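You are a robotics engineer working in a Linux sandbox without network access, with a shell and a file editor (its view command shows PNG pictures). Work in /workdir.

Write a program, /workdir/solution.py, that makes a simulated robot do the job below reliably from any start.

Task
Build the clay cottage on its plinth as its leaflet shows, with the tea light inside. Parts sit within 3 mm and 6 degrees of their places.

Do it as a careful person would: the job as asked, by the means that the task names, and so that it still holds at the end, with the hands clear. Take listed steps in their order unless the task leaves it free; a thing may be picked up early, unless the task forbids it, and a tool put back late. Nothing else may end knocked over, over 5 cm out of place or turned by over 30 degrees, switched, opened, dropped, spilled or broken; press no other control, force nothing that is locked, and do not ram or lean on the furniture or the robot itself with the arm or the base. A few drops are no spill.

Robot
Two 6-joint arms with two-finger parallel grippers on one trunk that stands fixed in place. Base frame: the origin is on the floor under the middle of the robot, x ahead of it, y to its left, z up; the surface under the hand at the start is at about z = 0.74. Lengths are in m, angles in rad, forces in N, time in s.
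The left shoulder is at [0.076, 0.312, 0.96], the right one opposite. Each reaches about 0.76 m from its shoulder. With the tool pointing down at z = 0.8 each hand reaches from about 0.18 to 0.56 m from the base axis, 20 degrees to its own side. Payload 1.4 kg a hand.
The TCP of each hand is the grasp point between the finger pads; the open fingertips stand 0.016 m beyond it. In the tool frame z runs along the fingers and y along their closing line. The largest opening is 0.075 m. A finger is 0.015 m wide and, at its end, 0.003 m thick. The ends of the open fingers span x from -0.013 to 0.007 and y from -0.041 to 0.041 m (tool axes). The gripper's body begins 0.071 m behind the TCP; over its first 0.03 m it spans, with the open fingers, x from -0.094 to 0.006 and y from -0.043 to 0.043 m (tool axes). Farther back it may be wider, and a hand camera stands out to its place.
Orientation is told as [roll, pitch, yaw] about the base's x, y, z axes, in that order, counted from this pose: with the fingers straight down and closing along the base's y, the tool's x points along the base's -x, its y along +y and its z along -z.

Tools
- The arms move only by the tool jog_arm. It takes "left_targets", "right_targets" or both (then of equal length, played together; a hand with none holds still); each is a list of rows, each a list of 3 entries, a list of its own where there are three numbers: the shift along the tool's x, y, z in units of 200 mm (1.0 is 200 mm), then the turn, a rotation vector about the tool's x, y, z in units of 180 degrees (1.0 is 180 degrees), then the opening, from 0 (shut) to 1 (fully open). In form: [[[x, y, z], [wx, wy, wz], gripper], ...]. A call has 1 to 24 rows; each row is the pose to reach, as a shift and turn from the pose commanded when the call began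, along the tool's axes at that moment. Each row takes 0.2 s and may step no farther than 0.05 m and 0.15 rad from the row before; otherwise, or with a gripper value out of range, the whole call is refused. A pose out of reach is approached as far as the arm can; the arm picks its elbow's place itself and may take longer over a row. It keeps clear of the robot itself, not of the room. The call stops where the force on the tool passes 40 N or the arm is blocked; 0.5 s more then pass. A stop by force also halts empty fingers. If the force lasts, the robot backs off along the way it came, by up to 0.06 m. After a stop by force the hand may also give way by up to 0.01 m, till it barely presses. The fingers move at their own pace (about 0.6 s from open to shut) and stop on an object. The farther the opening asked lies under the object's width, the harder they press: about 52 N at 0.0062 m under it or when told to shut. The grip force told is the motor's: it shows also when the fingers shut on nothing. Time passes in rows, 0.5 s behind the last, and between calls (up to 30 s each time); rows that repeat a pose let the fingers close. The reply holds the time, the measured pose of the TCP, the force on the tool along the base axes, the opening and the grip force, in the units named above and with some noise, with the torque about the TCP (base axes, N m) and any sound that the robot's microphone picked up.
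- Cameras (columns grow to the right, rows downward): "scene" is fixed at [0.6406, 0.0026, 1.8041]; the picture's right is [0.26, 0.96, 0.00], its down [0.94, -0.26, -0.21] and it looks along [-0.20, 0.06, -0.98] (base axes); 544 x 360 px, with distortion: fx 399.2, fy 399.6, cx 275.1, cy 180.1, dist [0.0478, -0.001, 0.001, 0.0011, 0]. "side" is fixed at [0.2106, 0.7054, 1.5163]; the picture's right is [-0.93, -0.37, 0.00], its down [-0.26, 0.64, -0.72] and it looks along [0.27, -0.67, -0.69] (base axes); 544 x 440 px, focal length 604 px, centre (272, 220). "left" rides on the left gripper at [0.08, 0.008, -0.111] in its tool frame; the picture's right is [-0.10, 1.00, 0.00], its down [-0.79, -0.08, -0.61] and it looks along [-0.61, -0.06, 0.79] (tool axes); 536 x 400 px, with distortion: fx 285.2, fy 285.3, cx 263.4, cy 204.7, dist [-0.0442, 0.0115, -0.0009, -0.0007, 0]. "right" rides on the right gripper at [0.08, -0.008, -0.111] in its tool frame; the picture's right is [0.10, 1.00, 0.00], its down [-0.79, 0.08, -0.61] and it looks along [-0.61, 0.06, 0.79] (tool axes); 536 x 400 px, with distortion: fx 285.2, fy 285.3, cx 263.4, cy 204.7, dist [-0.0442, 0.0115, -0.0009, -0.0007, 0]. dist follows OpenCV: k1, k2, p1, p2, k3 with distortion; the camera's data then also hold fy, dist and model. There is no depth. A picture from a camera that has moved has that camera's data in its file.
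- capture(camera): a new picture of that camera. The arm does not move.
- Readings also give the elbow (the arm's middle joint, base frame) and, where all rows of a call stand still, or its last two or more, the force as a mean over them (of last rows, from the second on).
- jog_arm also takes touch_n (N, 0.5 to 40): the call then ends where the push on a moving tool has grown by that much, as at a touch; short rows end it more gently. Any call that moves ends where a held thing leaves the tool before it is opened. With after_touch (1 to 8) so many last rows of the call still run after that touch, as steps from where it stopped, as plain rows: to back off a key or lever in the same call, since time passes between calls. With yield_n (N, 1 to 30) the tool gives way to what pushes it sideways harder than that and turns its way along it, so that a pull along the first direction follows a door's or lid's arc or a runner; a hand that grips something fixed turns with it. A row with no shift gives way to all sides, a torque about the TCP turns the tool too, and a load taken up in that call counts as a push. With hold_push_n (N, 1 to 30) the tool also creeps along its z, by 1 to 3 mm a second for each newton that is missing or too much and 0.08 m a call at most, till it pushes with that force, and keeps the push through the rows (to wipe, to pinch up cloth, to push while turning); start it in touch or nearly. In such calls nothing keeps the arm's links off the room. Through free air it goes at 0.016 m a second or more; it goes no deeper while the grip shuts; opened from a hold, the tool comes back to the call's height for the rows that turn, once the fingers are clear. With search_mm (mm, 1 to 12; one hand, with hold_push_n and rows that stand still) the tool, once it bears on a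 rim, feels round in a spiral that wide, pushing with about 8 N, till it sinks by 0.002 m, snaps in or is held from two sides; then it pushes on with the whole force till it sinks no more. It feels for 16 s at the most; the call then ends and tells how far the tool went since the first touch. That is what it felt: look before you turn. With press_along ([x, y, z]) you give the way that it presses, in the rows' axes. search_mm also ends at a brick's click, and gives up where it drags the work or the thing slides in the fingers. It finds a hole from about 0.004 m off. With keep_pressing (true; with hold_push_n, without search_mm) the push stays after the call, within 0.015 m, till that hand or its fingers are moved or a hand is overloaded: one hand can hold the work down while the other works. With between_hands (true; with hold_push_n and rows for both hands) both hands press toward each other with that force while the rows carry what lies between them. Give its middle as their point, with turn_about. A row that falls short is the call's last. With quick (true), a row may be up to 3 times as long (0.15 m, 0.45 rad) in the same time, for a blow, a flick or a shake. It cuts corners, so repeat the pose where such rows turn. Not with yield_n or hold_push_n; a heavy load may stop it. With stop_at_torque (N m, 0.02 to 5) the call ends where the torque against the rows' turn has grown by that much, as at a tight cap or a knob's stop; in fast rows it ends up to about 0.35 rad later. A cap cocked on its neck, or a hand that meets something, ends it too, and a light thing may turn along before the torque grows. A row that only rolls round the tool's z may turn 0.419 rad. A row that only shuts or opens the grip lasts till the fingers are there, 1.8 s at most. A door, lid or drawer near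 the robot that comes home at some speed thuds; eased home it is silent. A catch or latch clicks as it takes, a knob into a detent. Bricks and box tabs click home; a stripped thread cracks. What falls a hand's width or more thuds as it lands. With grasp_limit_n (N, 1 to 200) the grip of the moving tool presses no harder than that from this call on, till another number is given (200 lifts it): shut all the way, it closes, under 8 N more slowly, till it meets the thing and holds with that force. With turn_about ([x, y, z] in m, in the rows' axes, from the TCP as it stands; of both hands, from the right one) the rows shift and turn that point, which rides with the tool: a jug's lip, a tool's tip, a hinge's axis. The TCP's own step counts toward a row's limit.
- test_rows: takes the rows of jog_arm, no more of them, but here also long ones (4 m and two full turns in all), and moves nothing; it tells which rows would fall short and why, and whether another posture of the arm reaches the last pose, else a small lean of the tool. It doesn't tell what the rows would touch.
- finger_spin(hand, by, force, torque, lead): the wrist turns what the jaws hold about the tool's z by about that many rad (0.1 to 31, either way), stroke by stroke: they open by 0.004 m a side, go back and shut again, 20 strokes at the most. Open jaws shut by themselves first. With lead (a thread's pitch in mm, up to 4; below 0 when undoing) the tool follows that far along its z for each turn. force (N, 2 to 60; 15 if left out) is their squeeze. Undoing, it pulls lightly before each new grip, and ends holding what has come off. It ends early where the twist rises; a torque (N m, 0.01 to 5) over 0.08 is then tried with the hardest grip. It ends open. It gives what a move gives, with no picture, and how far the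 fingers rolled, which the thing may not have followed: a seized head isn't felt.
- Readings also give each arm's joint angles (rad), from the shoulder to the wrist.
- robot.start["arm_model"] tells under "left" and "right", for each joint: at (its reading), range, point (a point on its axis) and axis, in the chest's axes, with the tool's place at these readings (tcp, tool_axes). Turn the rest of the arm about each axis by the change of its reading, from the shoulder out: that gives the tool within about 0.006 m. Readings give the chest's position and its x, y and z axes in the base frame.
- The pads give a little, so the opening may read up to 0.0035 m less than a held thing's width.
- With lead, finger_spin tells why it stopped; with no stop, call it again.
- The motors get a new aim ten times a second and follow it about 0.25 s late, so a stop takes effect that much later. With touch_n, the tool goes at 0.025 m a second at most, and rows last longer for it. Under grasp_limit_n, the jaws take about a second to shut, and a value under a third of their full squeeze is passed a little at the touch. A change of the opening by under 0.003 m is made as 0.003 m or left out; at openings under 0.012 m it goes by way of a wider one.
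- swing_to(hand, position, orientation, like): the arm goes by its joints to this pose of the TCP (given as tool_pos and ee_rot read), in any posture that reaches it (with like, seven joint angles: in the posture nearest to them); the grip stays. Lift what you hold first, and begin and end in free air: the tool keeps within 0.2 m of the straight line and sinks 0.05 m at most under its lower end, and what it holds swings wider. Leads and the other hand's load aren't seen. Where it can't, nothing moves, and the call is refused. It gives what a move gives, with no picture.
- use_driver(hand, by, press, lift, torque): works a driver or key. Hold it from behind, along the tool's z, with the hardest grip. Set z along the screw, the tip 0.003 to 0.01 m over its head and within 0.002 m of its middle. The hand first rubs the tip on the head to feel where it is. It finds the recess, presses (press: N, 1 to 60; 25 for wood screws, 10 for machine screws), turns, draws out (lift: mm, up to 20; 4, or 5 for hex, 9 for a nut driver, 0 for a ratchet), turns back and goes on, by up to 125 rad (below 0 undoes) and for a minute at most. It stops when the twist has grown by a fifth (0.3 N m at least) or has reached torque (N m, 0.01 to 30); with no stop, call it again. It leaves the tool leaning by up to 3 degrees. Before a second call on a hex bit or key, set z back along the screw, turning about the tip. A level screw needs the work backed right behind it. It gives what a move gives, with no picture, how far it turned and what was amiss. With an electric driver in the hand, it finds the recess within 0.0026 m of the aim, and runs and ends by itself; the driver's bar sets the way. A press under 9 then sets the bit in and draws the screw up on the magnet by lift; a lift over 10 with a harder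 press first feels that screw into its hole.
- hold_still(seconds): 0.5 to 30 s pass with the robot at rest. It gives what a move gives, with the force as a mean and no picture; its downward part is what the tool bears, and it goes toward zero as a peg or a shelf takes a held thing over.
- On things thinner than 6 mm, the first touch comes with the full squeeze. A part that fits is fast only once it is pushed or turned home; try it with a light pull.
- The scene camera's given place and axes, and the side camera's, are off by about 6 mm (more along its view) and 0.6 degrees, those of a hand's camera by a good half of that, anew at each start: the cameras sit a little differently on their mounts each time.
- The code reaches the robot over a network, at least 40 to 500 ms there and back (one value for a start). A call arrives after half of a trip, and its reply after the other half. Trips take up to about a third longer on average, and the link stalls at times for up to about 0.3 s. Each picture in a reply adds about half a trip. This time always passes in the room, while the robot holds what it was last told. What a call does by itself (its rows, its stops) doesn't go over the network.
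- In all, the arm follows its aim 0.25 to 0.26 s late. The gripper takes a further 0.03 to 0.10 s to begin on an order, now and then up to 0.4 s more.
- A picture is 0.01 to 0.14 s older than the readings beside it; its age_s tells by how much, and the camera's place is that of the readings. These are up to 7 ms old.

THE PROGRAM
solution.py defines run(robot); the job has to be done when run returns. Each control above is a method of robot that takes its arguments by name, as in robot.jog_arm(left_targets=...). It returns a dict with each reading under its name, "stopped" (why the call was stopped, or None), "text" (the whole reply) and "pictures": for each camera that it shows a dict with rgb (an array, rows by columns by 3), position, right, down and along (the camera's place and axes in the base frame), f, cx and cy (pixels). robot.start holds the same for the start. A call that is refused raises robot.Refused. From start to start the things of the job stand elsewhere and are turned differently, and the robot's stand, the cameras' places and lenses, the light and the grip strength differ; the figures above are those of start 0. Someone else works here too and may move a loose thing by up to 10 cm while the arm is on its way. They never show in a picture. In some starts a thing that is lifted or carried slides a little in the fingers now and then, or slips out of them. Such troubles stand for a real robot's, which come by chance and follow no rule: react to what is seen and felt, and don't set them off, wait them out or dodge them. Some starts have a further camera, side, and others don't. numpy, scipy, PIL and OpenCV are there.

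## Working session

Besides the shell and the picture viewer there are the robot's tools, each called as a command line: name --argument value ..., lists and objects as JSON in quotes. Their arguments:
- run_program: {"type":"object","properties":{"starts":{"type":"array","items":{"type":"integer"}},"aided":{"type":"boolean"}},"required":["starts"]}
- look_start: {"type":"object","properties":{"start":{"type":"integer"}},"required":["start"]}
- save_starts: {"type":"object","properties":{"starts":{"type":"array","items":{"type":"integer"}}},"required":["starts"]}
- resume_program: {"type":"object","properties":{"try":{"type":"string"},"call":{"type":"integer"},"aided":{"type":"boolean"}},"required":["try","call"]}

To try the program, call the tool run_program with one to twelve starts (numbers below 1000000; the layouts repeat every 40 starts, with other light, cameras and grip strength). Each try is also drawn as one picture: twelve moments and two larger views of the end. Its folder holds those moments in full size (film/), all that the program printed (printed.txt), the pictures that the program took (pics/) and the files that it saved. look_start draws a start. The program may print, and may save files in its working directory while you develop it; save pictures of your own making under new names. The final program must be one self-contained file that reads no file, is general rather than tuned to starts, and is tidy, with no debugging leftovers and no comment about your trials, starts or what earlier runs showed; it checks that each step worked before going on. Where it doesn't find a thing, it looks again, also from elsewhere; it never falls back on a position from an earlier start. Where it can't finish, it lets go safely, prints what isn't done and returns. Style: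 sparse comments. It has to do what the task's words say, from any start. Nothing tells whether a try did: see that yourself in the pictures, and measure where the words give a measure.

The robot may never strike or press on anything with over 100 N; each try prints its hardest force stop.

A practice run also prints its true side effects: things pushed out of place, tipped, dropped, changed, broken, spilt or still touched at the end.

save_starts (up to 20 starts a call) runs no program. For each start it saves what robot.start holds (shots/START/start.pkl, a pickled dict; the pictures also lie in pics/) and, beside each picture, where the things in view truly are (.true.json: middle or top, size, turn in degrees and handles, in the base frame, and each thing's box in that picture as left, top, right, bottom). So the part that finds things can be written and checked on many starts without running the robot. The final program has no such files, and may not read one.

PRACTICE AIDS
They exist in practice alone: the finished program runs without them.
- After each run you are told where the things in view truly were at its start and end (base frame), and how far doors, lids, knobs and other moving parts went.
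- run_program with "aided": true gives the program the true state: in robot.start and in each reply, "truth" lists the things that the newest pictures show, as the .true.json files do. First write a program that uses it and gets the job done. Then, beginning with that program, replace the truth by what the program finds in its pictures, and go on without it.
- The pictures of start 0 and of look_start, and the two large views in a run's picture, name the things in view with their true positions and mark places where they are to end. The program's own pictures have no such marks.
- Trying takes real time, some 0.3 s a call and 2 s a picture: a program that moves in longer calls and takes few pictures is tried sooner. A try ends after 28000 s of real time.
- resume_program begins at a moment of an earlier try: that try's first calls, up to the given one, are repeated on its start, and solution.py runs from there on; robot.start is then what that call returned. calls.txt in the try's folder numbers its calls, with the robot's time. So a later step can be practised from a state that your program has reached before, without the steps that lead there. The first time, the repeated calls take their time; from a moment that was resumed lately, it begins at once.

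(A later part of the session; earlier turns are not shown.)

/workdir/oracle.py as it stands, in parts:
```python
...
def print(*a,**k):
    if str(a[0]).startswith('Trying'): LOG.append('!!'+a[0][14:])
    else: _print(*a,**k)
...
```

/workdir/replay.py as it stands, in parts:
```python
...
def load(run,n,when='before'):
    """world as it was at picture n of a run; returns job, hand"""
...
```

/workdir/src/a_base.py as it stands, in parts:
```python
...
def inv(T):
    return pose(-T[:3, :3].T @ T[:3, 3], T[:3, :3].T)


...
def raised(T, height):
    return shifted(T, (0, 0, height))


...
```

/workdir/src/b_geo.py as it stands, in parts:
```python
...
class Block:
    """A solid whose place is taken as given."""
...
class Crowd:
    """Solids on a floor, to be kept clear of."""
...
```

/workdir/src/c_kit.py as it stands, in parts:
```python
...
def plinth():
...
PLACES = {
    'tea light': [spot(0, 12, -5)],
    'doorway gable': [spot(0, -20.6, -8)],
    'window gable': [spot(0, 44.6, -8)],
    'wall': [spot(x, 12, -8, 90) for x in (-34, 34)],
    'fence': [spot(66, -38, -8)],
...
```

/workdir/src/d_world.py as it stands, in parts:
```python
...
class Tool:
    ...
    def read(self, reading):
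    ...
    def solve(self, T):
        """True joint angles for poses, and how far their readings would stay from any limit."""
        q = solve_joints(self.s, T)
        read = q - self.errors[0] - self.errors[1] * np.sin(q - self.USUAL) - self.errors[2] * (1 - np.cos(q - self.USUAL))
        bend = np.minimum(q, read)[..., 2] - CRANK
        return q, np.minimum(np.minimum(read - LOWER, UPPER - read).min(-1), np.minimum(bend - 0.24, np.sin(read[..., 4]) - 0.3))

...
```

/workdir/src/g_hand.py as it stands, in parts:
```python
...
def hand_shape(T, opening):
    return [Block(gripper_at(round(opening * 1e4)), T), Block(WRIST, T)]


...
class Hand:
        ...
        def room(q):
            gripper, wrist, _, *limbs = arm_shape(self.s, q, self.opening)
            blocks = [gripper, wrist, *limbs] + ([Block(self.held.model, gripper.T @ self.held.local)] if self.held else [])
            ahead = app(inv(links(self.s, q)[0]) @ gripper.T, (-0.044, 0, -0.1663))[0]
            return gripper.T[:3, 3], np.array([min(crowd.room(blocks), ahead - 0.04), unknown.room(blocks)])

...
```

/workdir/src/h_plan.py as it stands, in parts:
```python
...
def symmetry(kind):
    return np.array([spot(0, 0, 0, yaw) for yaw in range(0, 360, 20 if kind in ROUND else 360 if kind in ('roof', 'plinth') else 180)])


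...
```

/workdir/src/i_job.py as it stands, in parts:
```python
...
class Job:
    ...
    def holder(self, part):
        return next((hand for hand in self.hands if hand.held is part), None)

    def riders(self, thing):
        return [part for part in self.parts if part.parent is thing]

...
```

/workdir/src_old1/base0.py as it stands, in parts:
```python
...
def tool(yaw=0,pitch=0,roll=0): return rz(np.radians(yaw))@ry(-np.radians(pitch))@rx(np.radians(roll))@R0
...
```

```bash
cd /workdir && cat src/c_kit.py && cat dev_live.py lg.py tr.py replay.py && ls runs
```

```text
# ---------------------------------------------------------------- the robot and the kit

DARK, LAWN, WHITE, WOOD, TILE, BLUE, BROWN, FIR, LIME, STONE, FLAME, CREAM, CLOTH = range(13)


def gripper():
    rows = [(-68, -92, 4, 25), (-51, -92, 4, 24.5), (-47.4, -64.3, 4.18, 22.25), (-12.1, -28.55, 0.57, 7.5), (14.3, -5.75, -0.11, 2.79)]
    model = Model()
    for s in 1, -1:
        model.loft([(box(far, 6.05, s * (inner + 37.5), s * (outer + 37.5)), z) for z, far, inner, outer in rows], DARK)
    model.prism(box(-94, 6, -36, 36), -100, -60, DARK).done(2)
    model.skin = model.skin[(model.skin[:, 2] > -0.03) | (np.arange(len(model.skin)) % 3 == 0)]
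    return model


@functools.lru_cache(maxsize=None)
def gripper_at(opening):
    """The fingers at an opening, which is given in tenths of a millimetre."""
    model = copy.copy(GRIPPER)
    shift = (FULL_OPENING - opening * MM / 10) / 2
    for name in 'verts', 'points', 'skin':
        points = getattr(GRIPPER, name).copy()
        points[:, 1] -= np.sign(points[:, 1]) * (np.abs(points[:, 1]) > 0.037) * shift
        setattr(model, name, points)
    sides = [np.sign(GRIPPER.verts[solid, 1].sum().round(6)) for solid in GRIPPER.solids]
    model.hulls = [planes + np.outer(planes[:, 1], (0, 0, 0, side * shift)) for planes, side in zip(GRIPPER.hulls, sides)]
    return model


def blocks(*sides, model=None):
    model = model or Model()
    for x0, x1, y0, y1, z0, z1 in sides:
        model.prism(box(x0, x1, y0, y1), z0, z1, DARK)
    return model.done(100, 14)


def plinth():
    pockets = [(slot(0, 12, 76.8, 74), 8, slot(0, 12, 59.2, 56.4), [(circle(0, 12, 19.6, 32), 5)]),
               (slot(-16.5, -39.5, 7.8, 22.8), 8), (slot(66, -38, 52.8, 7.8), 8),
               (circle(-80, 34, 4.4, 14), 10), (circle(80, 27, 4.4, 14), 10)]
    model = Model().prism(rounded(108, 68, 40, 6), -14, 0, LAWN, pockets=pockets)
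    for x, y in (4, -40.3), (9, -56.3):
        model.prism(circle(x, y, 8.25, 20, 0.73), -0.1, 0.15, WHITE)
    return model.done(2.5, 12)


def board(hx, hy, sockets):
    return Model().prism(rounded(hx, hy, 6, 3), -14.5, 0, WOOD, pockets=[(socket, 9) for socket in sockets]).done(3, 12)


def panes(z, size, bar):
    return [slot(a * (size + bar) / 2, z + b * (size + bar) / 2, size, size) for a in (-1, 1) for b in (-1, 1)]


def gable(holes):
    outline = mirrored([(38, 0), (38, 45), (46, 48), (52.4, 56), (47.6, 59.3), (44.3, 55), (0, 86)])
    return Model().plate(outline, 8, WHITE, holes).done()


def fence():
    top = [(x + dx, z) for x in (22, 11, 0, -11, -22) for dx, z in [(4, 24.7), (4, 30), (0, 34), (-4, 30), (-4, 24.7)]]
    return Model().plate([(-26, 0), (26, 0)] + top, 7, BROWN, [slot(x, 16, 3, 9) for x in (-16.5, -5.5, 5.5, 16.5)]).done()


def roof():
    model = Model().prism(box(-24.2, 24.2, -44, 44), 1, 8.2, TILE).prism(box(-17, 13, -26, 26), 0, 1, TILE)
    return model.plate([(-15.1, 8.2), (11.8, 8.2), (3.8, 22.4)], 20, WHITE).done()


def ridge():
    model = Model().prism(rounded(11, 44, 2.5, 2), 9, 21.2, TILE, pockets=[(circle(0, 0, 3.3, 14), 8)])
    return model.prism(box(-2.9, 2.9, -26.4, 26.4), 0, 9, TILE).done()


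def on_peg(radius, length, mat):
    return Model().lathe([(radius - 1, 0), (radius, 1.2), (radius, length)], mat, 12)


GRIPPER = gripper()
WRIST = blocks((-96, 7, -48, 48, -100, -66), (-100, -8, -40, 40, -210, -100), (-8, 76, -14, 14, -128, -110),
               model=Model().plate([(69, -117), (88, -104), (99, -118), (82, -133)], 50, DARK))
LIMBS = {1: blocks((-40, 40, -45, 45, -40, 300)), 2: blocks((-95, 30, -40, 40, -35, 270)), 3: blocks((-35, 35, -42, 42, -35, 100))}
STAND = blocks((-100, 130, -420, 420, 800, 900), (0, 120, 240, 360, 900, 1030), (0, 120, -360, -240, 900, 1030))
TRUNK = blocks((-100, 168, -420, 420, 790, 1070))

MODELS = {
    'plinth': plinth(),
    'slotted board': board(98, 73, [slot(52 * a, y, length, 9.4) for a in (-1, 1) for y, length in [(55, 79), (0, 59)]]
                           + [slot(-52, -55, 55, 8.4), slot(52, -55, 25, 8.4)]),
    'peg board': board(95, 50, [slot(-66.7, 0, 8.4, 56), circle(-19.5, 0, 3.6, 12), circle(25, 0, 4.5, 12), circle(70, 0, 4.5, 12)]),
    'tea light': Model().lathe([(19, 0), (19, 16.5)], CREAM, 32).lathe([(1.5, 16.5), (4.3, 25.4), (0.6, 35.6)], FLAME, 10).done(),
    'doorway gable': gable([[(-10.3, 10), (10.3, 10)] + arc(0, 38.9, 10.3, 0, 180, 8), circle(0, 64.8, 5.5, 14)]),
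    'window gable': gable(panes(40.3, 11.8, 3)),
    'wall': Model().plate(box(-28, 28, 0, 55), 8, WHITE, panes(32.5, 10, 2.5)).done(),
    'fence': fence(),
    'door': Model().plate([(-11, 0), (11, 0)] + arc(0, 34, 11, 0, 180, 10), 7, BLUE, [circle(0, 34, 3.4, 12)]).done(),
    'roof': roof(),
    'ridge': ridge(),
    'chimney': on_peg(3.1, 8.2, STONE).lathe([(8.6, 8.2), (8.6, 27)], STONE).lathe([(9.5, 27), (9.5, 32)], TILE, holes=[circle(0, 0, 5.1)]).done(),
    'poplar': on_peg(4, 16, BROWN).lathe([(7, 16), (12, 23), (12.4, 45), (11.3, 52), (8.7, 62), (2.8, 72)], FIR).done(),
    'round tree': on_peg(4, 13.5, BROWN).lathe([(10, 13.5), (15.8, 20), (16.2, 31.5), (15.3, 36.7), (6.4, 44)], LIME, 24).done(),
}

# Where the boards hold their parts.
STORE = {
    'slotted board': {'doorway gable': spot(-52, 55, -9), 'window gable': spot(52, 55, -9), 'wall 1': spot(-52, 0, -9),
                      'wall 2': spot(52, 0, -9), 'fence': spot(-52, -55, -9), 'door': spot(52, -55, -9)},
    'peg board': {'ridge': spot(-66.6, 0, -9), 'chimney': spot(-19.5, 0, -8), 'poplar': spot(25, 0, -10.5), 'round tree': spot(70, 0, -10)},
}

# The leaflet's steps, with each part's possible places on the plinth.
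SLOPE = spot(0, 0, 78) @ pose(R=ry(35 * DEG)) @ spot(29.8, 0, -1)
PLACES = {
    'tea light': [spot(0, 12, -5)],
    'doorway gable': [spot(0, -20.6, -8)],
    'window gable': [spot(0, 44.6, -8)],
    'wall': [spot(x, 12, -8, 90) for x in (-34, 34)],
    'fence': [spot(66, -38, -8)],
    'door': [spot(-16.5, -39.5, -8, 90)],
    'roof': [spot(0, 12, 0, yaw) @ SLOPE for yaw in (0, 180)],
    'ridge': [spot(0, 12, 71.8)],
    'chimney': [spot(0, 12, 84.8)],
    'poplar': [spot(-80, 34, -10)],
    'round tree': [spot(80, 27, -10)],
}
STEPS = [('tea light',), ('doorway gable', 'window gable'), ('wall 1', 'wall 2'), ('fence', 'door'),
         ('roof 1', 'roof 2'), ('ridge',), ('chimney',), ('poplar', 'round tree')]
PARTS = [name for step in STEPS for name in step]
PLATES = 'doorway gable', 'window gable', 'wall', 'fence', 'door'
ROUND = 'tea light', 'chimney', 'poplar', 'round tree'


import pickle,time,traceback
np.set_printoptions(precision=1,suppress=True,linewidth=250)
_F=[None];_S=[];_N=[3];_T=[0];_TR=[None];_J=[None]
def say(*a):
    if _F[0] is None: _F[0]=open('log.txt','w')
    print('%4.0f'%_T[0],*a,file=_F[0],flush=True)
def mmdeg(T): return '[%s]'%' '.join('%.1f'%v for v in log(T)*[1e3,1e3,1e3,57.3,57.3,57.3])
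SHORT={'slotted board':'SB','peg board':'PB','plinth':'PL','tea light':'tea','doorway gable':'gD','window gable':'gW','wall 1':'w1','wall 2':'w2','roof 1':'r1','roof 2':'r2','round tree':'rnd','chimney':'chi','poplar':'pop','fence':'fen','ridge':'rid'}
def sn(b): return SHORT.get(b.name,b.name)
def near_place(w,p):
    pl=[w.plinth.T@a@S for a in PLACES[p.kind] for S in symmetry(p.kind)]
    E=min((inv(T)@p.T for T in pl),key=lambda E:norm(log(E)*[30,30,10,1,1,1]))
    return E
class _R:
    def __init__(s,r): s.r=r;s.start=r.start;s.Refused=r.Refused
    def capture(s,**k):
        r=s.r.capture(**k);_N[0]+=1;_TR[0]=r.get('truth');return r
    def __getattr__(s,n):
        def f(**k):
            try: r=getattr(s.r,n)(**k)
            except s.Refused as e: say('REFUSED',str(e)[:200]);raise
            _T[0]=r.get('t',_T[0]);s.last=r
            if r.get('stopped') or any(x in r['text'] for x in('reach','left the','slip','sound','heard','thud','click','crack')): say('TEXT',r.get('stopped'),[l for l in r['text'].splitlines() if not l.startswith(('left_','right_','chest','t:'))])
            return r
        return f
def _state(w):
    nm=lambda o:None if o is None else o.name if isinstance(o,Frame) else 'tool%d'%o.s
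    return dict(P=np.float32(w.filter.P),frames={o.name+str(k):(nm(o.parent),o.local) for k,o in enumerate(w.filter.owners) if isinstance(o,Frame)},
      tools=[{k:v for k,v in vars(h.tool).items() if k!='filter'} for h in w.hands],hands=[(h.opening,nm(h.held),getattr(h.camera,'cloth',None)) for h in w.hands],top=w.top)
_look=World.look
def look(w,hand=None,focus=()):
    st=_state(w);t0=time.process_time();before={b:(b.parent,b.local) for b in w.things.values() if b.known};v=_look(w,hand,focus)
    _S.append(dict(n=_N[0],side=hand.side if hand else 'scene',before=st,after={k:x for k,x in _state(w).items() if k!='P'},truth=_TR[0],focus=[getattr(b,'name',None) for b in focus]))
    j=_J[0];focus=[b for b in v.found if b is j.focus or b is j.focus.parent or b is w.plinth or (not v.found[b].good and v.found[b].edges>=100)]
    out=['%s:%d/%.2f/%.2f'%(sn(b),v.found[b].edges,v.found[b].fit,v.found[b].fill) for b in focus]
    for b,(par,loc) in before.items():
        d=log(inv(loc)@b.local)
        if norm(d[:3])>0.0015 or norm(d[3:])>0.035: out.append('MOVED %s%s'%(sn(b),mmdeg(inv(loc)@b.local)))
    p=j.focus;e=''
    if p.known and p.name in PARTS and w.plinth.known and norm(near_place(w,p)[:3,3])<0.1: e='at'+mmdeg(near_place(w,p))
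    elif p.known and j.plan and not j.plan.hand.held and hand is j.plan.hand: e='to'+mmdeg(inv(p.T@j.plan.take)@hand.T)
    f='lag%s'%(difference(hand.read_pose(),hand.order)[:3]*1e3) if j.plan and hand is j.plan.hand else ''
    say('  #%d'%_N[0],hand.side[0].upper() if hand else 'S',e,f,*out)
    return v
World.look=look
def _wrap(name,before=None,after=None):
    g=getattr(Job,name)
    def h(j,*a,**k):
        if before: before(j,*a)
        try: r=g(j,*a,**k)
        except Trouble as t:
            if not hasattr(t,'said'): t.said=1;say('TROUBLE in',name,t)
            raise
        if after: after(j,r,*a)
        return r
    setattr(Job,name,h)
def _pit(T): return round(np.arcsin(-T[2,0])*57.3)
def _grasp(j,p,plan,*a):
    j.focus,j.plan=p,plan;say('GRASP',p.name,plan.hand.side,'cost %.1f pitch %d'%(plan.cost,_pit(p.T@plan.take)),(p.T[:3,3]*1e3).round(),'take',(plan.take[:3,3]*1e3).round())
def _loc(j,t): j.focus,j.plan=t,None;say('LOCATE',t.name,t.known)
_wrap('grasp',_grasp,lambda j,r,p,plan,*a:say('  gripped %.1f of %.1f'%(plan.hand.opening*1e3,plan.width*1e3)))
_wrap('locate',_loc,lambda j,r,t:say('  found',t.name,(t.T[:3,3]*1e3).round(),round(heading(t.T)*57.3)))
_wrap('place',lambda j,p,plan:(setattr(j,'focus',p),setattr(j,'plan',plan),say('PLACE',p.name,'in hand',mmdeg(plan.take@p.local),'pitch',_pit(plan.base.T@plan.leave@plan.take))),lambda j,r,p,plan:say('DONE',p.name,mmdeg(near_place(j.world,p)),j.seated(p)))
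_wrap('slide',lambda j,t,by:say('SLIDE',t.name,(t.T[:2,3]*1e3).round(),round(heading(t.T)*57.3),'by',(by[:2]*1e3).round(),round(by[5]*57.3)))
_wrap('fetch',lambda j,p:(setattr(j,'focus',p),say('FETCH',p.name,(p.T[:3,3]*1e3).round())))
_wrap('station',lambda j,p,plan:(setattr(j,'focus',p),setattr(j,'plan',None)))
_wrap('relay_plan',lambda j,p,*a:say('RELAY',p.name))
_wrap('release',lambda j,*a:say('  release'))
_wrap('insert',lambda j,p,plan,g:(say('INSERT',p.name,g.hover.z),setattr(j,'n0',_N[0])),lambda j,r,p,plan,g:say('IN',sn(p),g.hover.z,(_N[0]-j.n0)//4))
_wrap('straighten',lambda j,p,n:(setattr(j,'focus',p),setattr(j,'plan',None),say('STRAIGHTEN',p.name,mmdeg(near_place(j.world,p)))),lambda j,r,p,n:say('  straightened',r,mmdeg(near_place(j.world,p))))
_wrap('review',lambda j:(setattr(j,'plan',None),say('REVIEW')),lambda j,r:[say('  final',p.name,mmdeg(near_place(j.world,p))) for p in j.parts if p.known])
def _corner(j):
    p,plan,g,place,sides=j.feel;E=inv(plan.base.T@plan.leave)@p.T;c=lead(p.kind,g.hover,*sides)[1];d=(app(E,c)-c)*1e3*(*sides,1);r=log(E)[3:]*57.3
    return '(%.1f %.1f %.1f t%.1f l%.1f)'%(*d,r[1]*sides[0],-r[0]*sides[1])
_fi=Job.feel_in
def feel_in(j,p,plan,g,place,sides):
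    j.feel=(p,plan,g,place,sides);j.trail=[];P0=j.plinth.T
    try: _fi(j,p,plan,g,place,sides)
    finally: say('  FEEL',sn(p),sides,*j.trail,'seen',_corner(j) if p.known else '','pl %.1f'%(norm((j.plinth.T-P0)[:2,3])*1e3));j.feel=None
Job.feel_in=feel_in;Job.feel=None
_fo=Hand.follow
def follow(h,postures,step):
    j=_J[0];log_=j.feel and step==0.004
    if log_ and not j.trail: j.trail.append(_corner(j))
    r=_fo(h,postures,step)
    if log_: j.trail.append(_corner(j))
    return r
Hand.follow=follow
_wrap('advance');_wrap('recover')
_init=Job.__init__
def init(j,robot): _init(j,robot);_J[0]=j;j.focus,j.plan=j.plinth,None
Job.__init__=init
_run=run
def run(robot):
    t0=time.time()
    try: _run(_R(robot))
    except Exception: say(traceback.format_exc());print(traceback.format_exc()[-300:])
    j=_J[0];say('END real %.0f cpu %.0f'%(time.time()-t0,time.process_time()),[p.name for p in j.parts if not j.seated(p)])
    pickle.dump(_S,open('log.pkl','wb'))
# lg.py RUN from to : log lines between picture numbers, shortened
import sys,re,glob
d=glob.glob('/workdir/runs/'+sys.argv[1])[0];a,b=int(sys.argv[2]),int(sys.argv[3]);n=0
for l in open(d+'/log.txt'):
    m=re.search(r'#(\d+)',l)
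    if m: n=int(m.group(1))
    if a<=n<=b: print(re.sub(r' +',' ',l.rstrip())[:int(sys.argv[4]) if len(sys.argv)>4 else 190])
# tr.py RUN name from to : true centre of things over pictures
import pickle,sys,glob
S=pickle.load(open(glob.glob('/workdir/runs/'+sys.argv[1])[0]+'/log.pkl','rb'));last=None
for e in S:
    if int(sys.argv[3])<=e['n']<=int(sys.argv[4]):
        o=[(x['name'][:9],[round(v*1e3) for v in x['centre']],x['yaw'],x['tilt']) for x in e['truth'] or [] if any(k in x['name'] for k in sys.argv[2].split(','))]
        if o and o!=last: print(e['n'],*o);last=o
exec(open('/workdir/dev2.py').read())
for f in ['src/h_plan.py','src/i_job.py']: exec(compile(open('/workdir/'+f).read(),f,'exec'))
class Rep(Still):
    def capture(s,camera): return {'pictures':{camera:s.pic}}
_logs={}
def picfile(run,n):
    fs=sorted(glob.glob(f'/workdir/runs/{run}/pics/*.png'),key=lambda f:(int(f.split('/')[-1].split('_')[0]),f))
    return fs[n-4+len([f for f in fs if '/000_' in f])]
def load(run,n,when='before'):
    """world as it was at picture n of a run; returns job, hand"""
    if run not in _logs: _logs[run]=pickle.load(open(f'/workdir/runs/{run}/log.pkl','rb'))
    e=[x for x in _logs[run] if x['n']==n][0];r=Rep(0);r.pic=loadpic(picfile(run,n))
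    r.start['pictures']['scene']=loadpic(f'/workdir/runs/{run}/pics/000_scene.png')
    j=Job(r);w=j.world;st=e[when];w.filter.P=np.float64(e['before']['P']);w.top=st['top']
    tools={'tool%d'%h.s:h.tool for h in w.hands}
    for k,o in enumerate(w.filter.owners):
        if isinstance(o,Frame):
            p,l=st['frames'][o.name+str(k)];o.local=l;o.parent=None if p is None else tools.get(p) or w[p]
    for h,t,(op,held,cl) in zip(w.hands,st['tools'],st['hands']):
        vars(h.tool).update(t);h.opening=op;h.body.model=gripper_at(round(op*1e4));h.held=w[held] if held else None
        if cl is not None: h.camera.cloth=cl
    return j,{h.side:h for h in w.hands}.get(e['side']),e
def wire(v,blocks,im,scale=2,col=(0,255,255),flip=True):
    if flip: im=im[::-1,::-1].copy()
    for b in blocks:
        V=app(inv(v.camera.T)@b.T,b.model.verts);uv=v.lens.bend(v.lens.pixel(V))
        for a,c in {tuple(x) for x in b.model.ends}:
            if min(V[a,2],V[c,2])>0.03: cv2.line(im,tuple(np.int32((uv[a]+.5)*scale)),tuple(np.int32((uv[c]+.5)*scale)),col,1,cv2.LINE_AA)
    return im[::-1,::-1].copy() if flip else im
002_start1
004_start0
005_start0
006_start38
007_start38
008_start38
009_start38
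010_start38
011_start38
011_start78
012_start0
012_start12
012_start38
013_start12
013_start2
013_start28
013_start38
013_start39
013_start4
014_start0
014_start2
014_start4
015_start0
015_start1
015_start10
015_start11
015_start28
015_start3
015_start39
015_start5
015_start6
015_start7
015_start8
015_start9
016_start1
016_start38
016_start4
016_start6
017_start4
017_start6
018_start4
019_start4
020_start4
020_start47
021_start4
022_start28
022_start3
022_start5
022_start6
022_start7
022_start9
```

```bash
cd /workdir && cat oracle.py ed.py rv.py pv.py step.py summ.py; sed -n 1,400p src/b_geo.py | grep -n "class \|def " 
```

```text
# planning-only dry run: perfect arms, no pictures after the survey
import os;os.environ['OMP_NUM_THREADS']=os.environ['OPENBLAS_NUM_THREADS']='1'
exec(open('dev2.py').read())
for f in ['src/h_plan.py','src/i_job.py']: exec(compile(open('/workdir/'+f).read(),f,'exec'))
cv2.setNumThreads(1)
import traceback
class Dry(Still):
    def __init__(s,n): super().__init__(n);s.t=0;s.looks=0;s.calls=0
def send(h,orders,grips=None,**o):
    r=h.robot;r.calls+=1;r.t+=0.2*len(orders)+0.9
    q,room=h.tool.solve(np.array(orders))
    if room.min()<-0.15: LOG.append('!unreach %.2f'%room.min())
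    h.order=orders[-1];h.tool.read(q[-1]);h.grip=(grips or [h.grip])[-1];h.opening=h.grip if h.grip>0 else getattr(h,'expect',0);h.body.model=gripper_at(round(h.opening*1e4));return True
Hand.send=send
class FV:
    def __init__(s,c): s.camera=c;s.found=collections.defaultdict(lambda:Match(100,50,1,500,1))
    def match(s,*a): pass
    def explain(s,*a): pass
World.face=lambda *a:True
Hand.pressing=lambda h,T,p,f:h.joints_for(T)
def look(w,hand=None,focus=()): w.robot.looks+=1;return FV(hand.camera if hand else w.overhead)
World.look=look
_survey=World.survey
def survey(w):
    q=[h.tool.reading for h in w.hands]
    for h in w.hands: h.tool.read(np.delete(w.robot.start[h.side+'_joint angles'],2))
    _survey(w)
    for h,a in zip(w.hands,q): h.tool.read(a)
    seen=set();it=titems(w.robot.n)
    for k,T in it:
        if k in('plinth','slotted board','peg board','tea light','roof'):
            n=k if k!='roof' else 'roof 2' if 'roof 1' in seen else 'roof 1';seen.add(n);w[n].put(None,T,STILL)
    for b,sl in STORE.items():
        if b not in seen:
            for k,T in it:
                if k in sl: w[b].put(None,T@inv(sl[k]),STILL)
    w.clutter=[c for c in w.clutter if all(norm((app(c.T,c.model.middle)-w[n].T[:3,3])[:2])>0.09 for n in w.things if w[n].known)]
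World.survey=survey
def wrap(name,f):
    g=getattr(Job,name)
    def h(j,*a,**k):
        f(j,*a);return g(j,*a,**k)
    setattr(Job,name,h)
def pit(T): return round(np.arcsin(-T[2,0])*57.3)
def lg(j,part,plan,*a):
    plan.hand.expect=plan.width-0.001
    LOG.append('%s:%s%.1f/%d%s'%(part.name[:3]+part.name[-1],plan.hand.side[0].upper(),plan.cost,pit(part.T@plan.take),'' if plan.leave is None or pit(plan.base.T@plan.leave@plan.take)==pit(part.T@plan.take) else '>%d'%pit(plan.base.T@plan.leave@plan.take)))
wrap('grasp',lg)
wrap('slide',lambda j,t,by:LOG.append('SLIDE %s %s %d'%(t.name[:4],(by[:2]*1e3).round().astype(int).tolist(),by[5]*57.3)))
wrap('fetch',lambda j,p:LOG.append('FETCH'))
wrap('relay_plan',lambda j,p,*a:LOG.append('RELAY'))
_vp=viewpoint
def viewpoint(w,hands,points,*a,**k):
    h,T=_vp(w,hands,points,*a,**k)
    if 'busy' in k:
        d=(T@h.camera.local)[:3,3]-points.mean(0) if h else None
        if not h or norm(d)>0.42: LOG.append('(w%d,%d)'%(norm(d)*100,np.arcsin(d[2]/norm(d))*57.3) if h else '(NOWATCH)')
    return h,T
_print=print
def print(*a,**k):
    if str(a[0]).startswith('Trying'): LOG.append('!!'+a[0][14:])
    else: _print(*a,**k)
def release(j,hand,*a,_r=Job.release):
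    for p in j.parts:
        if p.parent is j.plinth: p.local=min((pl@S for pl in PLACES[p.kind] for S in symmetry(p.kind)),key=lambda T:norm(log(inv(T)@p.local)*[30,30,30,1,1,1]))
        elif p.parent is None and p.known: p.local[2,3]=TABLE
    _r(j,hand,*a)
Job.release=release
if __name__=='__main__':
  for n in eval(sys.argv[1]):
    LOG=[];t0=time.time();r=Dry(n);r.n=n;j=Job(r)
    try: j.get_bearings();j.build();res='OK' if all(map(j.seated,j.parts)) else 'UNSEATED'
    except Trouble as e: res='FAIL '+str(e)
    except Exception: res=traceback.format_exc()
    print(n,res,'cpu %.0f sim %.0f looks %d calls %d'%(time.time()-t0,r.t,r.looks,r.calls),' '.join(LOG),flush=True)
def sub(f,a,b,n=1):
    s=open(f).read();assert s.count(a)>=1,(f,a);open(f,'w').write(s.replace(a,b) if n==0 else s.replace(a,b,n))
def cut(f,a,b,new):
    s=open(f).read();i=s.index(a);k=s.index(b,i) if b else len(s);open(f,'w').write(s[:i]+new+s[k:])
# rv.py RUN out when n1 n2 ... : overlays of the believed state (before/after) on pictures, cropped round the focus part
exec(open('/workdir/replay.py').read())
def ov(run,n,when,name=None,half=90,scale=3):
    j,h,e=load(run,n,when);w=j.world;v=w.view(h);im=overlay(v,scale,flip=False)
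    if name:
        b=w[name];c=v.lens.bend(v.lens.pixel(app(inv(v.camera.T)@b.T,b.model.middle)))
        x,y=np.clip(c,half,(v.lens.w-half,v.lens.h-half)).astype(int)*scale;im=im[y-half*scale:y+half*scale,x-half*scale:x+half*scale]
    im=im[::-1,::-1].copy() if h else im.copy()
    cv2.putText(im,'#%d %s'%(n,when),(4,16),0,0.55,(0,0,255),2);return im
if __name__=='__main__':
    run=glob.glob('/workdir/runs/'+sys.argv[1])[0].split('/')[-1]
    ims=[ov(run,int(n),sys.argv[3],sys.argv[4] if sys.argv[4]!='-' else None,scale=3 if sys.argv[4]!='-' else 2) for n in sys.argv[5:]]
    mont(ims,sys.argv[2],3 if sys.argv[4]!='-' else 2)
# pv.py RUN out cols scale n1 n2 ... : montage of pictures (hand pictures turned upright)
import sys,glob,cv2
from mont import mont
run=glob.glob('/workdir/runs/'+sys.argv[1])[0]
fs=sorted(glob.glob(run+'/pics/*.png'),key=lambda f:(int(f.split('/')[-1].split('_')[0]),f));off=0 if len(glob.glob(run+'/pics/000_*.png'))==4 else 1
ims=[]
for n in sys.argv[5:]:
    f=fs[int(n)-off];im=cv2.imread(f)
    if 'left' in f or 'right' in f: im=im[::-1,::-1].copy()
    cv2.putText(im,'#'+n+f.split('_')[-1][0],(4,16),0,0.55,(0,0,255),2);ims.append(im)
mont(ims,sys.argv[2],int(sys.argv[3]),float(sys.argv[4]))
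exec(open('/workdir/replay.py').read())
def step(run,n,show=True):
    j,h,e=load(run,n,'before');w=j.world
    if show: im=overlay(w.view(h),2)
    T0=h.camera.T if h else None;L={t:t.local for t in w.things.values() if t.known};t0=time.time()
    v=w.look(h,[w[x] for x in e['focus'] if x])
    print(n,'%.2fs'%(time.time()-t0),'cam',(log(inv(T0)@h.camera.T)*[1e3,1e3,1e3,57,57,57]).round(1) if h else '',e['focus'])
    for t,m in v.found.items():
        d=log(inv(L[t])@t.local)*[1e3,1e3,1e3,57,57,57]
        print('%14s'%t.name,m.edges,'%.2f %.2f'%(m.fit,m.fill),d.round(1) if np.abs(d).max()>0.5 else '')
    return [im,overlay(v,2)] if show else []
if __name__=='__main__':
    mont(sum([step(glob.glob('/workdir/runs/'+sys.argv[1])[0].split('/')[-1],int(n)) for n in sys.argv[2:]],[]),'/tmp/a.png',2,0.8)
import sys,re,glob
for d in sorted(glob.glob('/workdir/runs/%s*'%sys.argv[1])):
    out=[];first=None;last=0
    for l in open(d+'/log.txt'):
        w=l.split()
        if len(w)<2: continue
        m=re.search(r'#(\d+)',l)
        if m: last=int(m.group(1))
        if w[1]=='IN': out.append('%s%s'%(w[2],'' if w[4]=='1' else ':'+w[4]))
        elif w[1]=='DONE' and w[-1]!='True': out.append('~')
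        elif w[1]=='TROUBLE': out.append('[#%d %s]'%(last,' '.join(w[4:])[4:34]))
        elif w[1] in('SLIDE','FETCH','RELAY','STRAIGHTEN','REFUSED'): out.append(w[1]+'#%d'%last)
        elif w[1]=='TEXT' and w[2]!='None': out.append('STOP#%d'%last)
        elif w[1]=='END': out.append(l.strip())
        elif 'Traceback' in l: out.append('CRASH')
    print(d.split('/')[-1],' '.join(out))
5:class Model:
8:    def __init__(self):
11:    def _ring(self, poly, z, T):
19:    def _face(self, loops, mat, sunk=False):
24:    def _band(self, low, high, mat, sunk=False):
28:    def _top(self, ring, z, pockets, mat, T):
44:    def loft(self, sections, mat, holes=(), pockets=(), T=None):
60:    def prism(self, poly, z0, z1, mat, **features):
63:    def plate(self, outline, thickness, mat, holes=()):
67:    def lathe(self, profile, mat, sides=20, **features):
70:    def done(self, spacing=1.5, grain=4):
97:    def distances(self, points):
106:class Block:
110:    def __init__(self, model, T):
114:class Crowd:
117:    def __init__(self, bodies, floor=TABLE):
121:    def distances(self, points):
124:    def room(self, blocks):
136:def bounding_planes(points):
145:def skin(points, step):
156:def arc(x, y, r, start, end, steps):
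160:def circle(x, y, r, sides=20, squash=1):
164:def box(x0, x1, y0, y1):
168:def slot(x, y, length, width):
172:def rounded(hx, hy, r, steps):
177:def mirrored(half):
181:class Lens:
184:    def __init__(self, picture):
190:    def pixel(self, X):
193:    def ray(self, uv):
196:    def bend(self, uv):
204:    def inside(self, uv, margin):
207:    def sample(self, image, uv):
211:    def pick(self, image, uv):
216:def clip_near(P, near):
226:def draw(lens, items, nearest=0.012):
```

```bash
cd /workdir && python summ.py 022 && python lg.py 022_start6 0 400 170 | grep -v "^ *[0-9]* #" | head -70
```

```text
022_start28 RELAY#15 [#18 tea light is not where it was] SLIDE#22 [#67 tea light does not go into its] RELAY#68 tea ~ tea SLIDE#98 gW gD w2 w2 w1 w1 SLIDE#178 [#191 left hand came down on somethi] [#195 left hand came down on somethi] [#199 left hand came down on somethi] [#203 left hand came down on somethi] [#207 left hand came down on somethi] [#211 left hand came down on somethi] [#215 left hand came down on somethi] RELAY#216 door ~ STRAIGHTEN#230 1398 END real 1843 cpu 473 ['fence', 'door', 'roof 1', 'roof 2', 'ridge', 'chimney', 'poplar', 'round tree']
022_start3 RELAY#15 tea ~ SLIDE#34 tea SLIDE#57 gD gW:2 [#103 wall is not where it was] [#107 wall is not where it was] [#111 wall is not where it was] [#123 wall is nowhere to be seen] [#131 wall is nowhere to be seen] [#139 wall is nowhere to be seen] [#147 wall is nowhere to be seen] [#155 wall is nowhere to be seen] [#163 wall is nowhere to be seen] 1080 END real 1134 cpu 228 ['wall 1', 'wall 2', 'fence', 'door', 'roof 1', 'roof 2', 'ridge', 'chimney', 'poplar', 'round tree']
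022_start5 SLIDE#15 tea SLIDE#38 [#46 left hand came down on somethi] gW gD w2 w2 w1 w1 door fen r1 r2 rid chi ~ STRAIGHTEN#245 chi ~ STRAIGHTEN#263 chi ~ STRAIGHTEN#281 chi ~ STRAIGHTEN#301 [#301 roof is askew under other part] STRAIGHTEN#304 chi ~ STRAIGHTEN#321 chi pop [#363 chimney is nowhere to be seen] STRAIGHTEN#366 [#368 ridge is not where it was] [#376 chimney is nowhere to be seen] 1849 END real 2246 cpu 483 ['chimney', 'round tree']
022_start6 tea gW gD RELAY#63 [#63 rasp brings the wall to its pl] RELAY#65 [#65 rasp brings the wall to its pl] RELAY#67 [#67 rasp brings the wall to its pl] RELAY#69 [#69 rasp brings the wall to its pl] RELAY#71 [#71 rasp brings the wall to its pl] RELAY#73 [#73 rasp brings the wall to its pl] RELAY#75 [#75 rasp brings the wall to its pl] RELAY#77 [#77 rasp brings the wall to its pl] RELAY#79 [#79 rasp brings the wall to its pl] 702 END real 756 cpu 196 ['wall 1', 'wall 2', 'fence', 'door', 'roof 1', 'roof 2', 'ridge', 'chimney', 'poplar', 'round tree']
022_start7 tea SLIDE#31 gW gD RELAY#74 w2 ~ w2 w2 w1:2 w1 door RELAY#152 fen ~ [#174 right hand came down on someth] fen r2:2 RELAY#218 r1 ~ [#239 roof is not where it was] r1 rid chi pop RELAY#324 rnd ~ rnd:2 1768 END real 2250 cpu 536 []
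022_start9 SLIDE#15 tea SLIDE#38 gW gD RELAY#79 w2 ~ w2 w2 w1 w1 SLIDE#139 door fen r2 RELAY#204 r1 ~ r1:2 rid ~ STRAIGHTEN#271 rid chi pop:2 rnd:4 1787 END real 2268 cpu 543 []
 72 LOCATE slotted board True
 81 found slotted board [434. 292. 755.] -100
 81 LOCATE peg board True
 91 found peg board [ 321. -198. 754.] -84
 91 LOCATE tea light True
 99 found tea light [586. 126. 740.] 0
 99 LOCATE roof 1 True
 108 found roof 1 [ 580. -139. 740.] 5
 108 LOCATE roof 2 True
 116 found roof 2 [ 460. -261. 740.] -151
 130 GRASP tea light left cost 0.2 pitch 23 [584. 120. 740.] take [-4. -1. 21.]
 143 gripped 36.5 of 38.0
 147 PLACE tea light in hand [0.3 0.2 -1.1 0.4 -0.0 0.0] pitch 22
 159 INSERT tea light 8
 174 FEEL tea (1, 1) (-1.5 -0.9 8.0 t7.5 l0.1) (-3.3 -0.8 0.5 t8.3 l0.0) (0.8 0.1 0.7 t7.9 l0.1) (0.2 -0.4 1.0 t-0.1 l0.4) seen (1.5 -0.2 1.0 t-0.5 l0.6) pl 0.3
 174 IN tea 8 1
 174 release
 182 DONE tea light [0.6 -0.1 0.3 0.6 -0.1 0.1] True
 182 GRASP window gable left cost 0.2 pitch 15 [479. 227. 745.] take [ 0. 0. 68.]
 204 gripped 7.3 of 8.0
 207 PLACE window gable in hand [-0.7 -0.6 0.5 -0.5 -0.1 0.1] pitch 15
 220 INSERT window gable 12
 238 FEEL gW (1, -1) (-2.2 -2.0 11.2 t4.9 l8.0) (-1.7 1.9 1.3 t4.6 l8.0) (-3.0 -0.2 1.6 t5.4 l0.3) (3.9 -0.5 0.6 t4.3 l0.3) (0.7 -1.3 -0.2 t-0.0 l0.4) seen (0.1 0.2 -0.3 
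 238 IN gW 12 1
 238 release
 245 DONE window gable [-2.7 0.4 -0.5 -0.1 1.8 0.2] True
 261 GRASP doorway gable left cost 0.1 pitch 7 [499. 328. 745.] take [ 0. 0. 68.]
 276 gripped 7.2 of 8.0
 279 PLACE doorway gable in hand [-1.7 -0.5 0.1 -0.4 -0.1 0.1] pitch 7
 294 INSERT doorway gable 12
 312 FEEL gD (1, 1) (-1.4 -2.6 11.1 t4.7 l7.6) (0.2 4.0 1.0 t4.6 l7.1) (-0.8 1.6 -0.1 t4.7 l-0.3) (2.8 1.3 -0.1 t4.3 l-0.1) (-0.0 2.0 -0.8 t0.1 l-0.2) seen (0.1 0.1 -0.1 
 312 IN gD 12 1
 312 release
 320 DONE doorway gable [-0.2 -0.2 0.1 -0.6 0.1 -0.1] True
 320 RELAY wall 2
 320 TROUBLE in relay_plan no grasp brings the wall to its place
 350 LOCATE plinth True
 358 found plinth [434. 40. 753.] -88
 358 LOCATE wall 2 True
 364 found wall 2 [425. 237. 745.] -101
 364 RELAY wall 2
 364 TROUBLE in relay_plan no grasp brings the wall to its place
 390 LOCATE plinth True
 400 found plinth [434. 40. 753.] -88
 400 LOCATE wall 2 True
 417 found wall 2 [425. 237. 745.] -101
 417 RELAY wall 2
 417 TROUBLE in relay_plan no grasp brings the wall to its place
 443 LOCATE plinth True
 450 found plinth [434. 40. 753.] -88
 450 LOCATE wall 2 True
 458 found wall 2 [425. 237. 745.] -101
 458 RELAY wall 2
 458 TROUBLE in relay_plan no grasp brings the wall to its place
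 486 LOCATE plinth True
 493 found plinth [434. 40. 753.] -88
 493 LOCATE wall 2 True
 501 found wall 2 [425. 237. 745.] -101
 501 RELAY wall 2
 501 TROUBLE in relay_plan no grasp brings the wall to its place
 530 LOCATE plinth True
 537 found plinth [434. 40. 753.] -88
 537 LOCATE wall 2 True
 546 found wall 2 [425. 236. 745.] -101
 546 RELAY wall 2
 546 TROUBLE in relay_plan no grasp brings the wall to its place
 574 LOCATE plinth True
 581 found plinth [434. 40. 753.] -88
 581 LOCATE wall 2 True
 587 found wall 2 [425. 236. 745.] -101
```

```bash
cd /workdir && python lg.py 022_start28 20 70 200 | cut -c1-200 | grep -v "^ *[0-9]* #" ; grep -n "GRASP door" runs/022_start28/log.txt
```

```text
 217 found tea light [397. 66. 740.] 0
 217 SLIDE plinth [546. -48.] 2 by [-149. 2.] -5
 240 GRASP plinth right cost 0.2 pitch 22 [546. -48. 753.] take [-4. 12. 7.]
 258 gripped 56.2 of 56.4
 264 release
 269 LOCATE plinth True
 270 found plinth [399. -46. 754.] -4
 307 GRASP tea light right cost 0.2 pitch 8 [397. 67. 740.] take [-1. 1. 22.]
 322 gripped 36.4 of 38.0
 326 PLACE tea light in hand [-0.4 0.6 4.0 0.5 -0.0 -0.0] pitch 8
 337 INSERT tea light 8
 348 FEEL tea (1, 1) (-0.1 2.1 9.5 t7.6 l-0.4) (-3.2 -1.7 2.2 t7.8 l0.2) (0.3 -1.2 2.4 t7.7 l0.3) (-1.5 -1.2 4.6 t0.4 l-0.2) seen (-0.5 -1.7 5.7 t-0.3 l0.3) pl 0.2
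 361 FEEL tea (-1, 1) (-3.6 -1.3 7.7 t7.7 l-0.0) (-3.3 0.0 1.5 t8.1 l-0.1) (0.7 0.3 2.1 t7.7 l-0.2) (0.5 0.6 3.2 t0.3 l-0.3) seen (-1.3 0.2 4.0 t0.8 l-0.0) pl 0.1
 373 FEEL tea (1, 1) (-0.4 1.5 9.3 t7.8 l-0.5) (-2.2 -1.2 2.7 t7.7 l0.1) (0.9 -0.6 3.3 t7.7 l0.2) (-0.4 0.3 4.6 t0.3 l-0.4) seen (-0.0 -0.9 4.5 t0.4 l-0.2) pl 0.1
 385 FEEL tea (-1, 1) (-2.8 -0.5 6.9 t7.3 l0.0) (-3.1 -0.4 1.5 t8.0 l-0.1) (0.9 0.7 1.7 t7.7 l-0.2) (0.4 -0.1 2.9 t0.5 l0.2) seen (-1.2 0.1 4.1 t0.9 l0.4) pl 0.1
 397 FEEL tea (1, 1) (-0.4 1.9 9.1 t8.0 l-0.7) (-2.4 -0.3 2.7 t8.0 l-0.1) (1.6 -0.3 2.5 t7.8 l0.1) (0.6 0.5 4.1 t0.3 l-0.1) seen (1.2 -0.6 4.2 t0.3 l0.1) pl 0.1
 410 FEEL tea (-1, 1) (-2.6 0.3 7.6 t7.6 l-0.2) (-3.5 0.0 2.1 t8.0 l-0.1) (0.6 0.3 2.0 t7.7 l-0.1) (0.4 0.5 2.7 t0.6 l0.3) seen (-1.2 0.2 4.2 t0.8 l0.5) pl 0.0
 422 FEEL tea (1, 1) (-0.2 2.0 8.8 t7.9 l-0.4) (-0.7 0.9 3.9 t7.6 l-0.3) (2.0 0.6 3.1 t7.6 l0.2) (0.9 1.6 5.0 t0.4 l-0.4) seen (1.4 0.0 4.8 t0.5 l0.0) pl 0.1
 425 TROUBLE in insert the tea light does not go into its place
 432 LOCATE plinth True
 443 found plinth [399. -47. 754.] -4
 443 RELAY tea light
 457 PLACE tea light in hand [-0.0 0.0 0.1 -0.0 0.0 0.0] pitch 7
186: 767 GRASP doorway gable left cost 0.6 pitch 15 [564. 224. 745.] take [ 0.  0. 68.]
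272: 973 GRASP door left cost 1.2 pitch 8 [436. 139. 745.] take [ 0.  0. 38.]
283:1008 GRASP door left cost 1.2 pitch 8 [488. 123. 745.] take [ 5.  0. 40.]
369:1358 GRASP doorway gable right cost 0.4 pitch 15 [398. -68. 746.] take [ 0.  0. 68.]
```

```bash
cd /workdir && python lg.py 022_start28 29 38 200; echo; python lg.py 022_start28 178 200 220
```

```text
 270 #29 R PL:854/0.94/1.00 MOVED PL[1.4 -2.4 0.4 -0.1 0.0 -0.1]
 270 found plinth [399. -46. 754.] -4
 307 #30 L PL:807/0.90/1.00 tea:141/0.96/1.00
 307 GRASP tea light right cost 0.2 pitch 8 [397. 67. 740.] take [-1. 1. 22.]
 313 #31 R to[-13.7 -0.4 -94.3 0.3 -0.1 -0.2] lag[ 1.8 -0.6 1.5] PL:815/0.83/1.00 tea:164/0.94/0.99
 316 #32 R to[-5.9 -0.5 -42.6 0.2 0.1 -0.2] lag[1.2 0.5 3.2] PL:639/0.82/1.00 tea:158/0.92/0.99
 318 #33 R to[-3.0 -0.1 -21.1 0.5 0.2 -0.2] lag[1.6 0.6 3.7] PL:505/0.78/1.00 tea:158/0.95/0.98
 320 #34 R to[-1.0 -0.1 -0.4 0.1 -0.1 -0.1] lag[1.9 0.7 4.7] PL:406/0.73/1.00 tea:156/0.87/0.98
 322 gripped 36.4 of 38.0
 326 #35 R lag[ 0.3 -0.1 -5.4] PL:812/0.84/1.00 tea:108/0.71/0.99
 326 PLACE tea light in hand [-0.4 0.6 4.0 0.5 -0.0 -0.0] pitch 8
 331 #36 L PL:810/0.96/1.00 tea:50/0.88/1.00
 331 #37 R lag[-0.3 0.3 -1.8] PL:827/0.87/1.00 tea:108/0.80/0.98
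 337 #38 L at[0.9 0.3 20.1 0.1 -0.2 0.1] PL:736/0.95/1.00 tea:50/0.88/1.00

 965 #178 L at[-0.1 -0.2 -0.1 -0.1 -0.0 -0.3] lag[-1. 0.1 -2.3] PL:199/0.96/0.99 w1:101/0.97/1.00
 965 DONE wall 1 [-0.1 -0.2 -0.1 -0.1 -0.0 -0.3] True
 965 SLIDE slotted board [499. 181.] -99 by [ 57. -19.] -3
 973 GRASP door left cost 1.2 pitch 8 [436. 139. 745.] take [ 0. 0. 38.]
 976 #179 L to[-12.0 -2.1 -76.1 0.0 -0.2 -0.0] lag[-2.2 -0.6 2.6] PL:204/0.92/1.00 SB:278/0.99/1.00 door:86/0.96/0.98
 978 #180 L to[-6.2 -0.7 -44.5 -0.2 0.1 0.2] lag[-0.2 -2.5 3.7] PL:132/0.95/1.00 SB:279/0.98/1.00 door:79/0.82/0.98
 980 #181 L to[-3.2 -0.3 -22.3 -0.3 -0.1 0.1] lag[ 1.2 -1.6 4.1] PL:92/0.96/1.00 SB:271/0.98/1.00 door:80/0.92/0.97
 981 #182 L to[-0.1 -0.4 -0.1 -0.3 -0.0 0.3] lag[ 1.3 -1.3 3.6] PL:76/0.98/1.00 SB:253/0.98/1.00 door:83/0.83/0.96
 983 gripped 6.0 of 7.0
 986 release
 991 LOCATE slotted board True
 994 #183 L PL:181/0.95/1.00 SB:466/0.98/1.00 MOVED SB[-4.3 -7.4 0.2 -0.1 0.0 5.0]
 994 found slotted board [549. 169. 754.] -97
1008 #184 R PL:518/0.93/1.00 SB:447/0.90/1.00
1008 GRASP door left cost 1.2 pitch 8 [488. 123. 745.] take [ 5. 0. 40.]
1011 #185 L to[-11.5 -0.9 -75.1 -0.0 -0.2 -0.5] lag[-0.8 0.3 2.1] PL:261/0.95/1.00 SB:268/0.99/1.00 door:89/0.92/0.98
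1013 #186 L to[-7.0 -1.5 -44.3 0.0 -0.2 -0.3] lag[-0.2 -1.3 4. ] PL:233/0.97/1.00 SB:277/0.98/1.00 door:83/0.95/0.96
1015 #187 L to[-3.9 -1.4 -21.4 0.1 -0.2 -0.3] lag[-0.7 -2.6 3.9] PL:179/0.96/1.00 SB:271/0.97/1.00 door:81/0.93/0.97
1016 #188 L to[0.4 -0.2 -1.0 -0.1 0.1 -0.2] lag[ 0.3 -2. 4.6] PL:145/0.95/1.00 SB:257/0.96/1.00 door:83/0.89/0.95
1018 gripped 6.0 of 7.0
1021 #189 L lag[-0.6 1.1 -2.3] PL:312/0.93/1.00 door:51/1.00/0.99
1021 PLACE door in hand [1.3 -0.1 -0.6 -0.2 -0.7 -0.5] pitch 8
1024 #190 R PL:518/0.93/1.00 door:35/1.00/0.76
1024 #191 L lag[-0.3 -1. 0.9] PL:230/0.87/1.00 door:52/0.94/0.97
1030 TROUBLE in place the left hand came down on something
1037 LOCATE plinth True
1048 #192 R PL:538/0.85/1.00
1048 found plinth [399. -48. 754.] -4
1073 #193 R at[-9.4 -12.7 76.8 -0.9 0.6 0.7] PL:528/0.89/0.99 door:48/1.00/0.97
1073 PLACE door in hand [-0.0 0.0 -0.0 -0.0 0.0 0.1] pitch 7
1074 #194 R PL:531/0.90/1.00 door:46/0.83/1.00
1074 #195 L lag[-1.3 -0.6 -2.9] PL:237/0.87/1.00 door:52/0.94/0.98
1080 TROUBLE in place the left hand came down on something
1086 LOCATE plinth True
1098 #196 R PL:515/0.86/1.00
1098 found plinth [399. -48. 754.] -4
1110 #197 R at[-10.5 -12.1 72.3 -1.0 0.7 0.4] PL:531/0.90/1.00 gW:128/0.54/0.99 door:50/0.94/0.95
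1110 PLACE door in hand [-0.1 -0.0 0.1 -0.0 0.0 0.1] pitch 7
1111 #198 R PL:529/0.92/1.00 door:13/0.85/0.91
1111 #199 L lag[-0.5 -0.1 -1.8] PL:239/0.88/1.00 door:52/0.93/0.99
1116 TROUBLE in place the left hand came down on something
1124 LOCATE plinth True
1137 #200 R PL:461/0.85/1.00
1137 found plinth [399. -48. 754.] -4
```

```bash
cd /workdir && python pv.py 022_start28 /tmp/a.png 3 0.9 190 191 192 193 194 195 && cat > /tmp/q.py <<'E'
exec(open('/workdir/replay.py').read())
j,h,e=load('022_start28',191,'after');w=j.world;d=w['door'];hand=j.holder(d)
print(hand.side,(inv(w.plinth.T)@hand.T).round(3),(inv(w.plinth.T)@d.T).round(3),d.local.round(3))
for pl in PLACES['door']:
  for S in symmetry('door'):
    for z in (0,0.01,0.023,0.04,0.06,0.08):
        T=raised(w.plinth.T@pl@S,z)@inv(d.local)
        print(z,np.round([Crowd([b],0).room(hand_shape(T,hand.opening))*1e3 for b in j.riders(w.plinth)],1),np.round([Crowd([b],0).room([Block(d.model,T@d.local)])*1e3 for b in j.riders(w.plinth)],1),hand.tool.solve(T)[1].round(2))
print([b.name for b in j.riders(w.plinth)])
E
python /tmp/q.py; python tr.py 022_start28 gable 180 232
```

```text
left [[-0.014  1.    -0.    -0.039]
 [ 0.994  0.014 -0.113 -0.023]
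 [-0.113 -0.002 -0.994  0.153]
 [ 0.     0.     0.     1.   ]] [[ 0.003  1.     0.006 -0.04 ]
 [-1.     0.003 -0.014 -0.019]
 [-0.014 -0.006  1.     0.112]
 [ 0.     0.     0.     1.   ]] [[-0.992 -0.011 -0.126  0.009]
 [-0.011  1.     0.004 -0.   ]
 [ 0.126  0.005 -0.992  0.041]
 [ 0.     0.     0.     1.   ]]
0 [16.  -3.9  6.1 -0.4 24.4] [23.8  3.6 40.  12.4 40. ] -0.26
0.01 [20.7 -3.9 11.2  1.9 26.7] [23.8  3.6 40.  12.4 40. ] -0.26
0.023 [30.5 -3.8 17.2  5.  29.9] [23.8  3.6 40.  12.4 40. ] -0.26
0.04 [40.  -3.5 25.5 12.9 33.7] [23.9  3.7 40.  12.4 40. ] -0.26
0.06 [40.   7.3 34.  31.3 38.7] [40.   3.7 40.  12.4 40. ] -0.26
0.08 [40.  23.5 40.  40.  40. ] [40.   3.7 40.  25.  40. ] -0.26
0 [29.3  5.6 34.  17.1 24.1] [23.8  3.6 40.  12.4 40. ] 0.27
0.01 [31.   6.6 34.  17.9 26.5] [23.8  3.6 40.  12.4 40. ] 0.25
0.023 [32.8  8.1 34.  19.6 30. ] [23.8  3.6 40.  12.4 40. ] 0.21
0.04 [40.  10.5 34.  21.3 33.8] [23.9  3.7 40.  12.4 40. ] 0.14
0.06 [40.  12.9 34.  31.4 38.9] [40.   3.7 40.  12.5 40. ] 0.03
0.08 [40.  23.4 40.  40.  40. ] [40.   3.7 40.  25.  40. ] -0.15
['tea light', 'doorway gable', 'window gable', 'wall 1', 'wall 2']
180 ('doorway g', [398, -75, 789], 175.0, 0) ('window ga', [405, -10, 789], -5.0, 0)
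192 ('doorway g', [399, -75, 789], 175.0, 0) ('window ga', [405, -10, 789], -5.0, 0)
204 ('doorway g', [399, -79, 789], 175.0, 5) ('window ga', [405, -10, 789], -5.0, 0)
208 ('doorway g', [399, -79, 789], 175.0, 6) ('window ga', [405, -10, 789], -5.0, 0)
212 ('doorway g', [399, -80, 789], 175.0, 7) ('window ga', [405, -10, 789], -5.0, 0)
```

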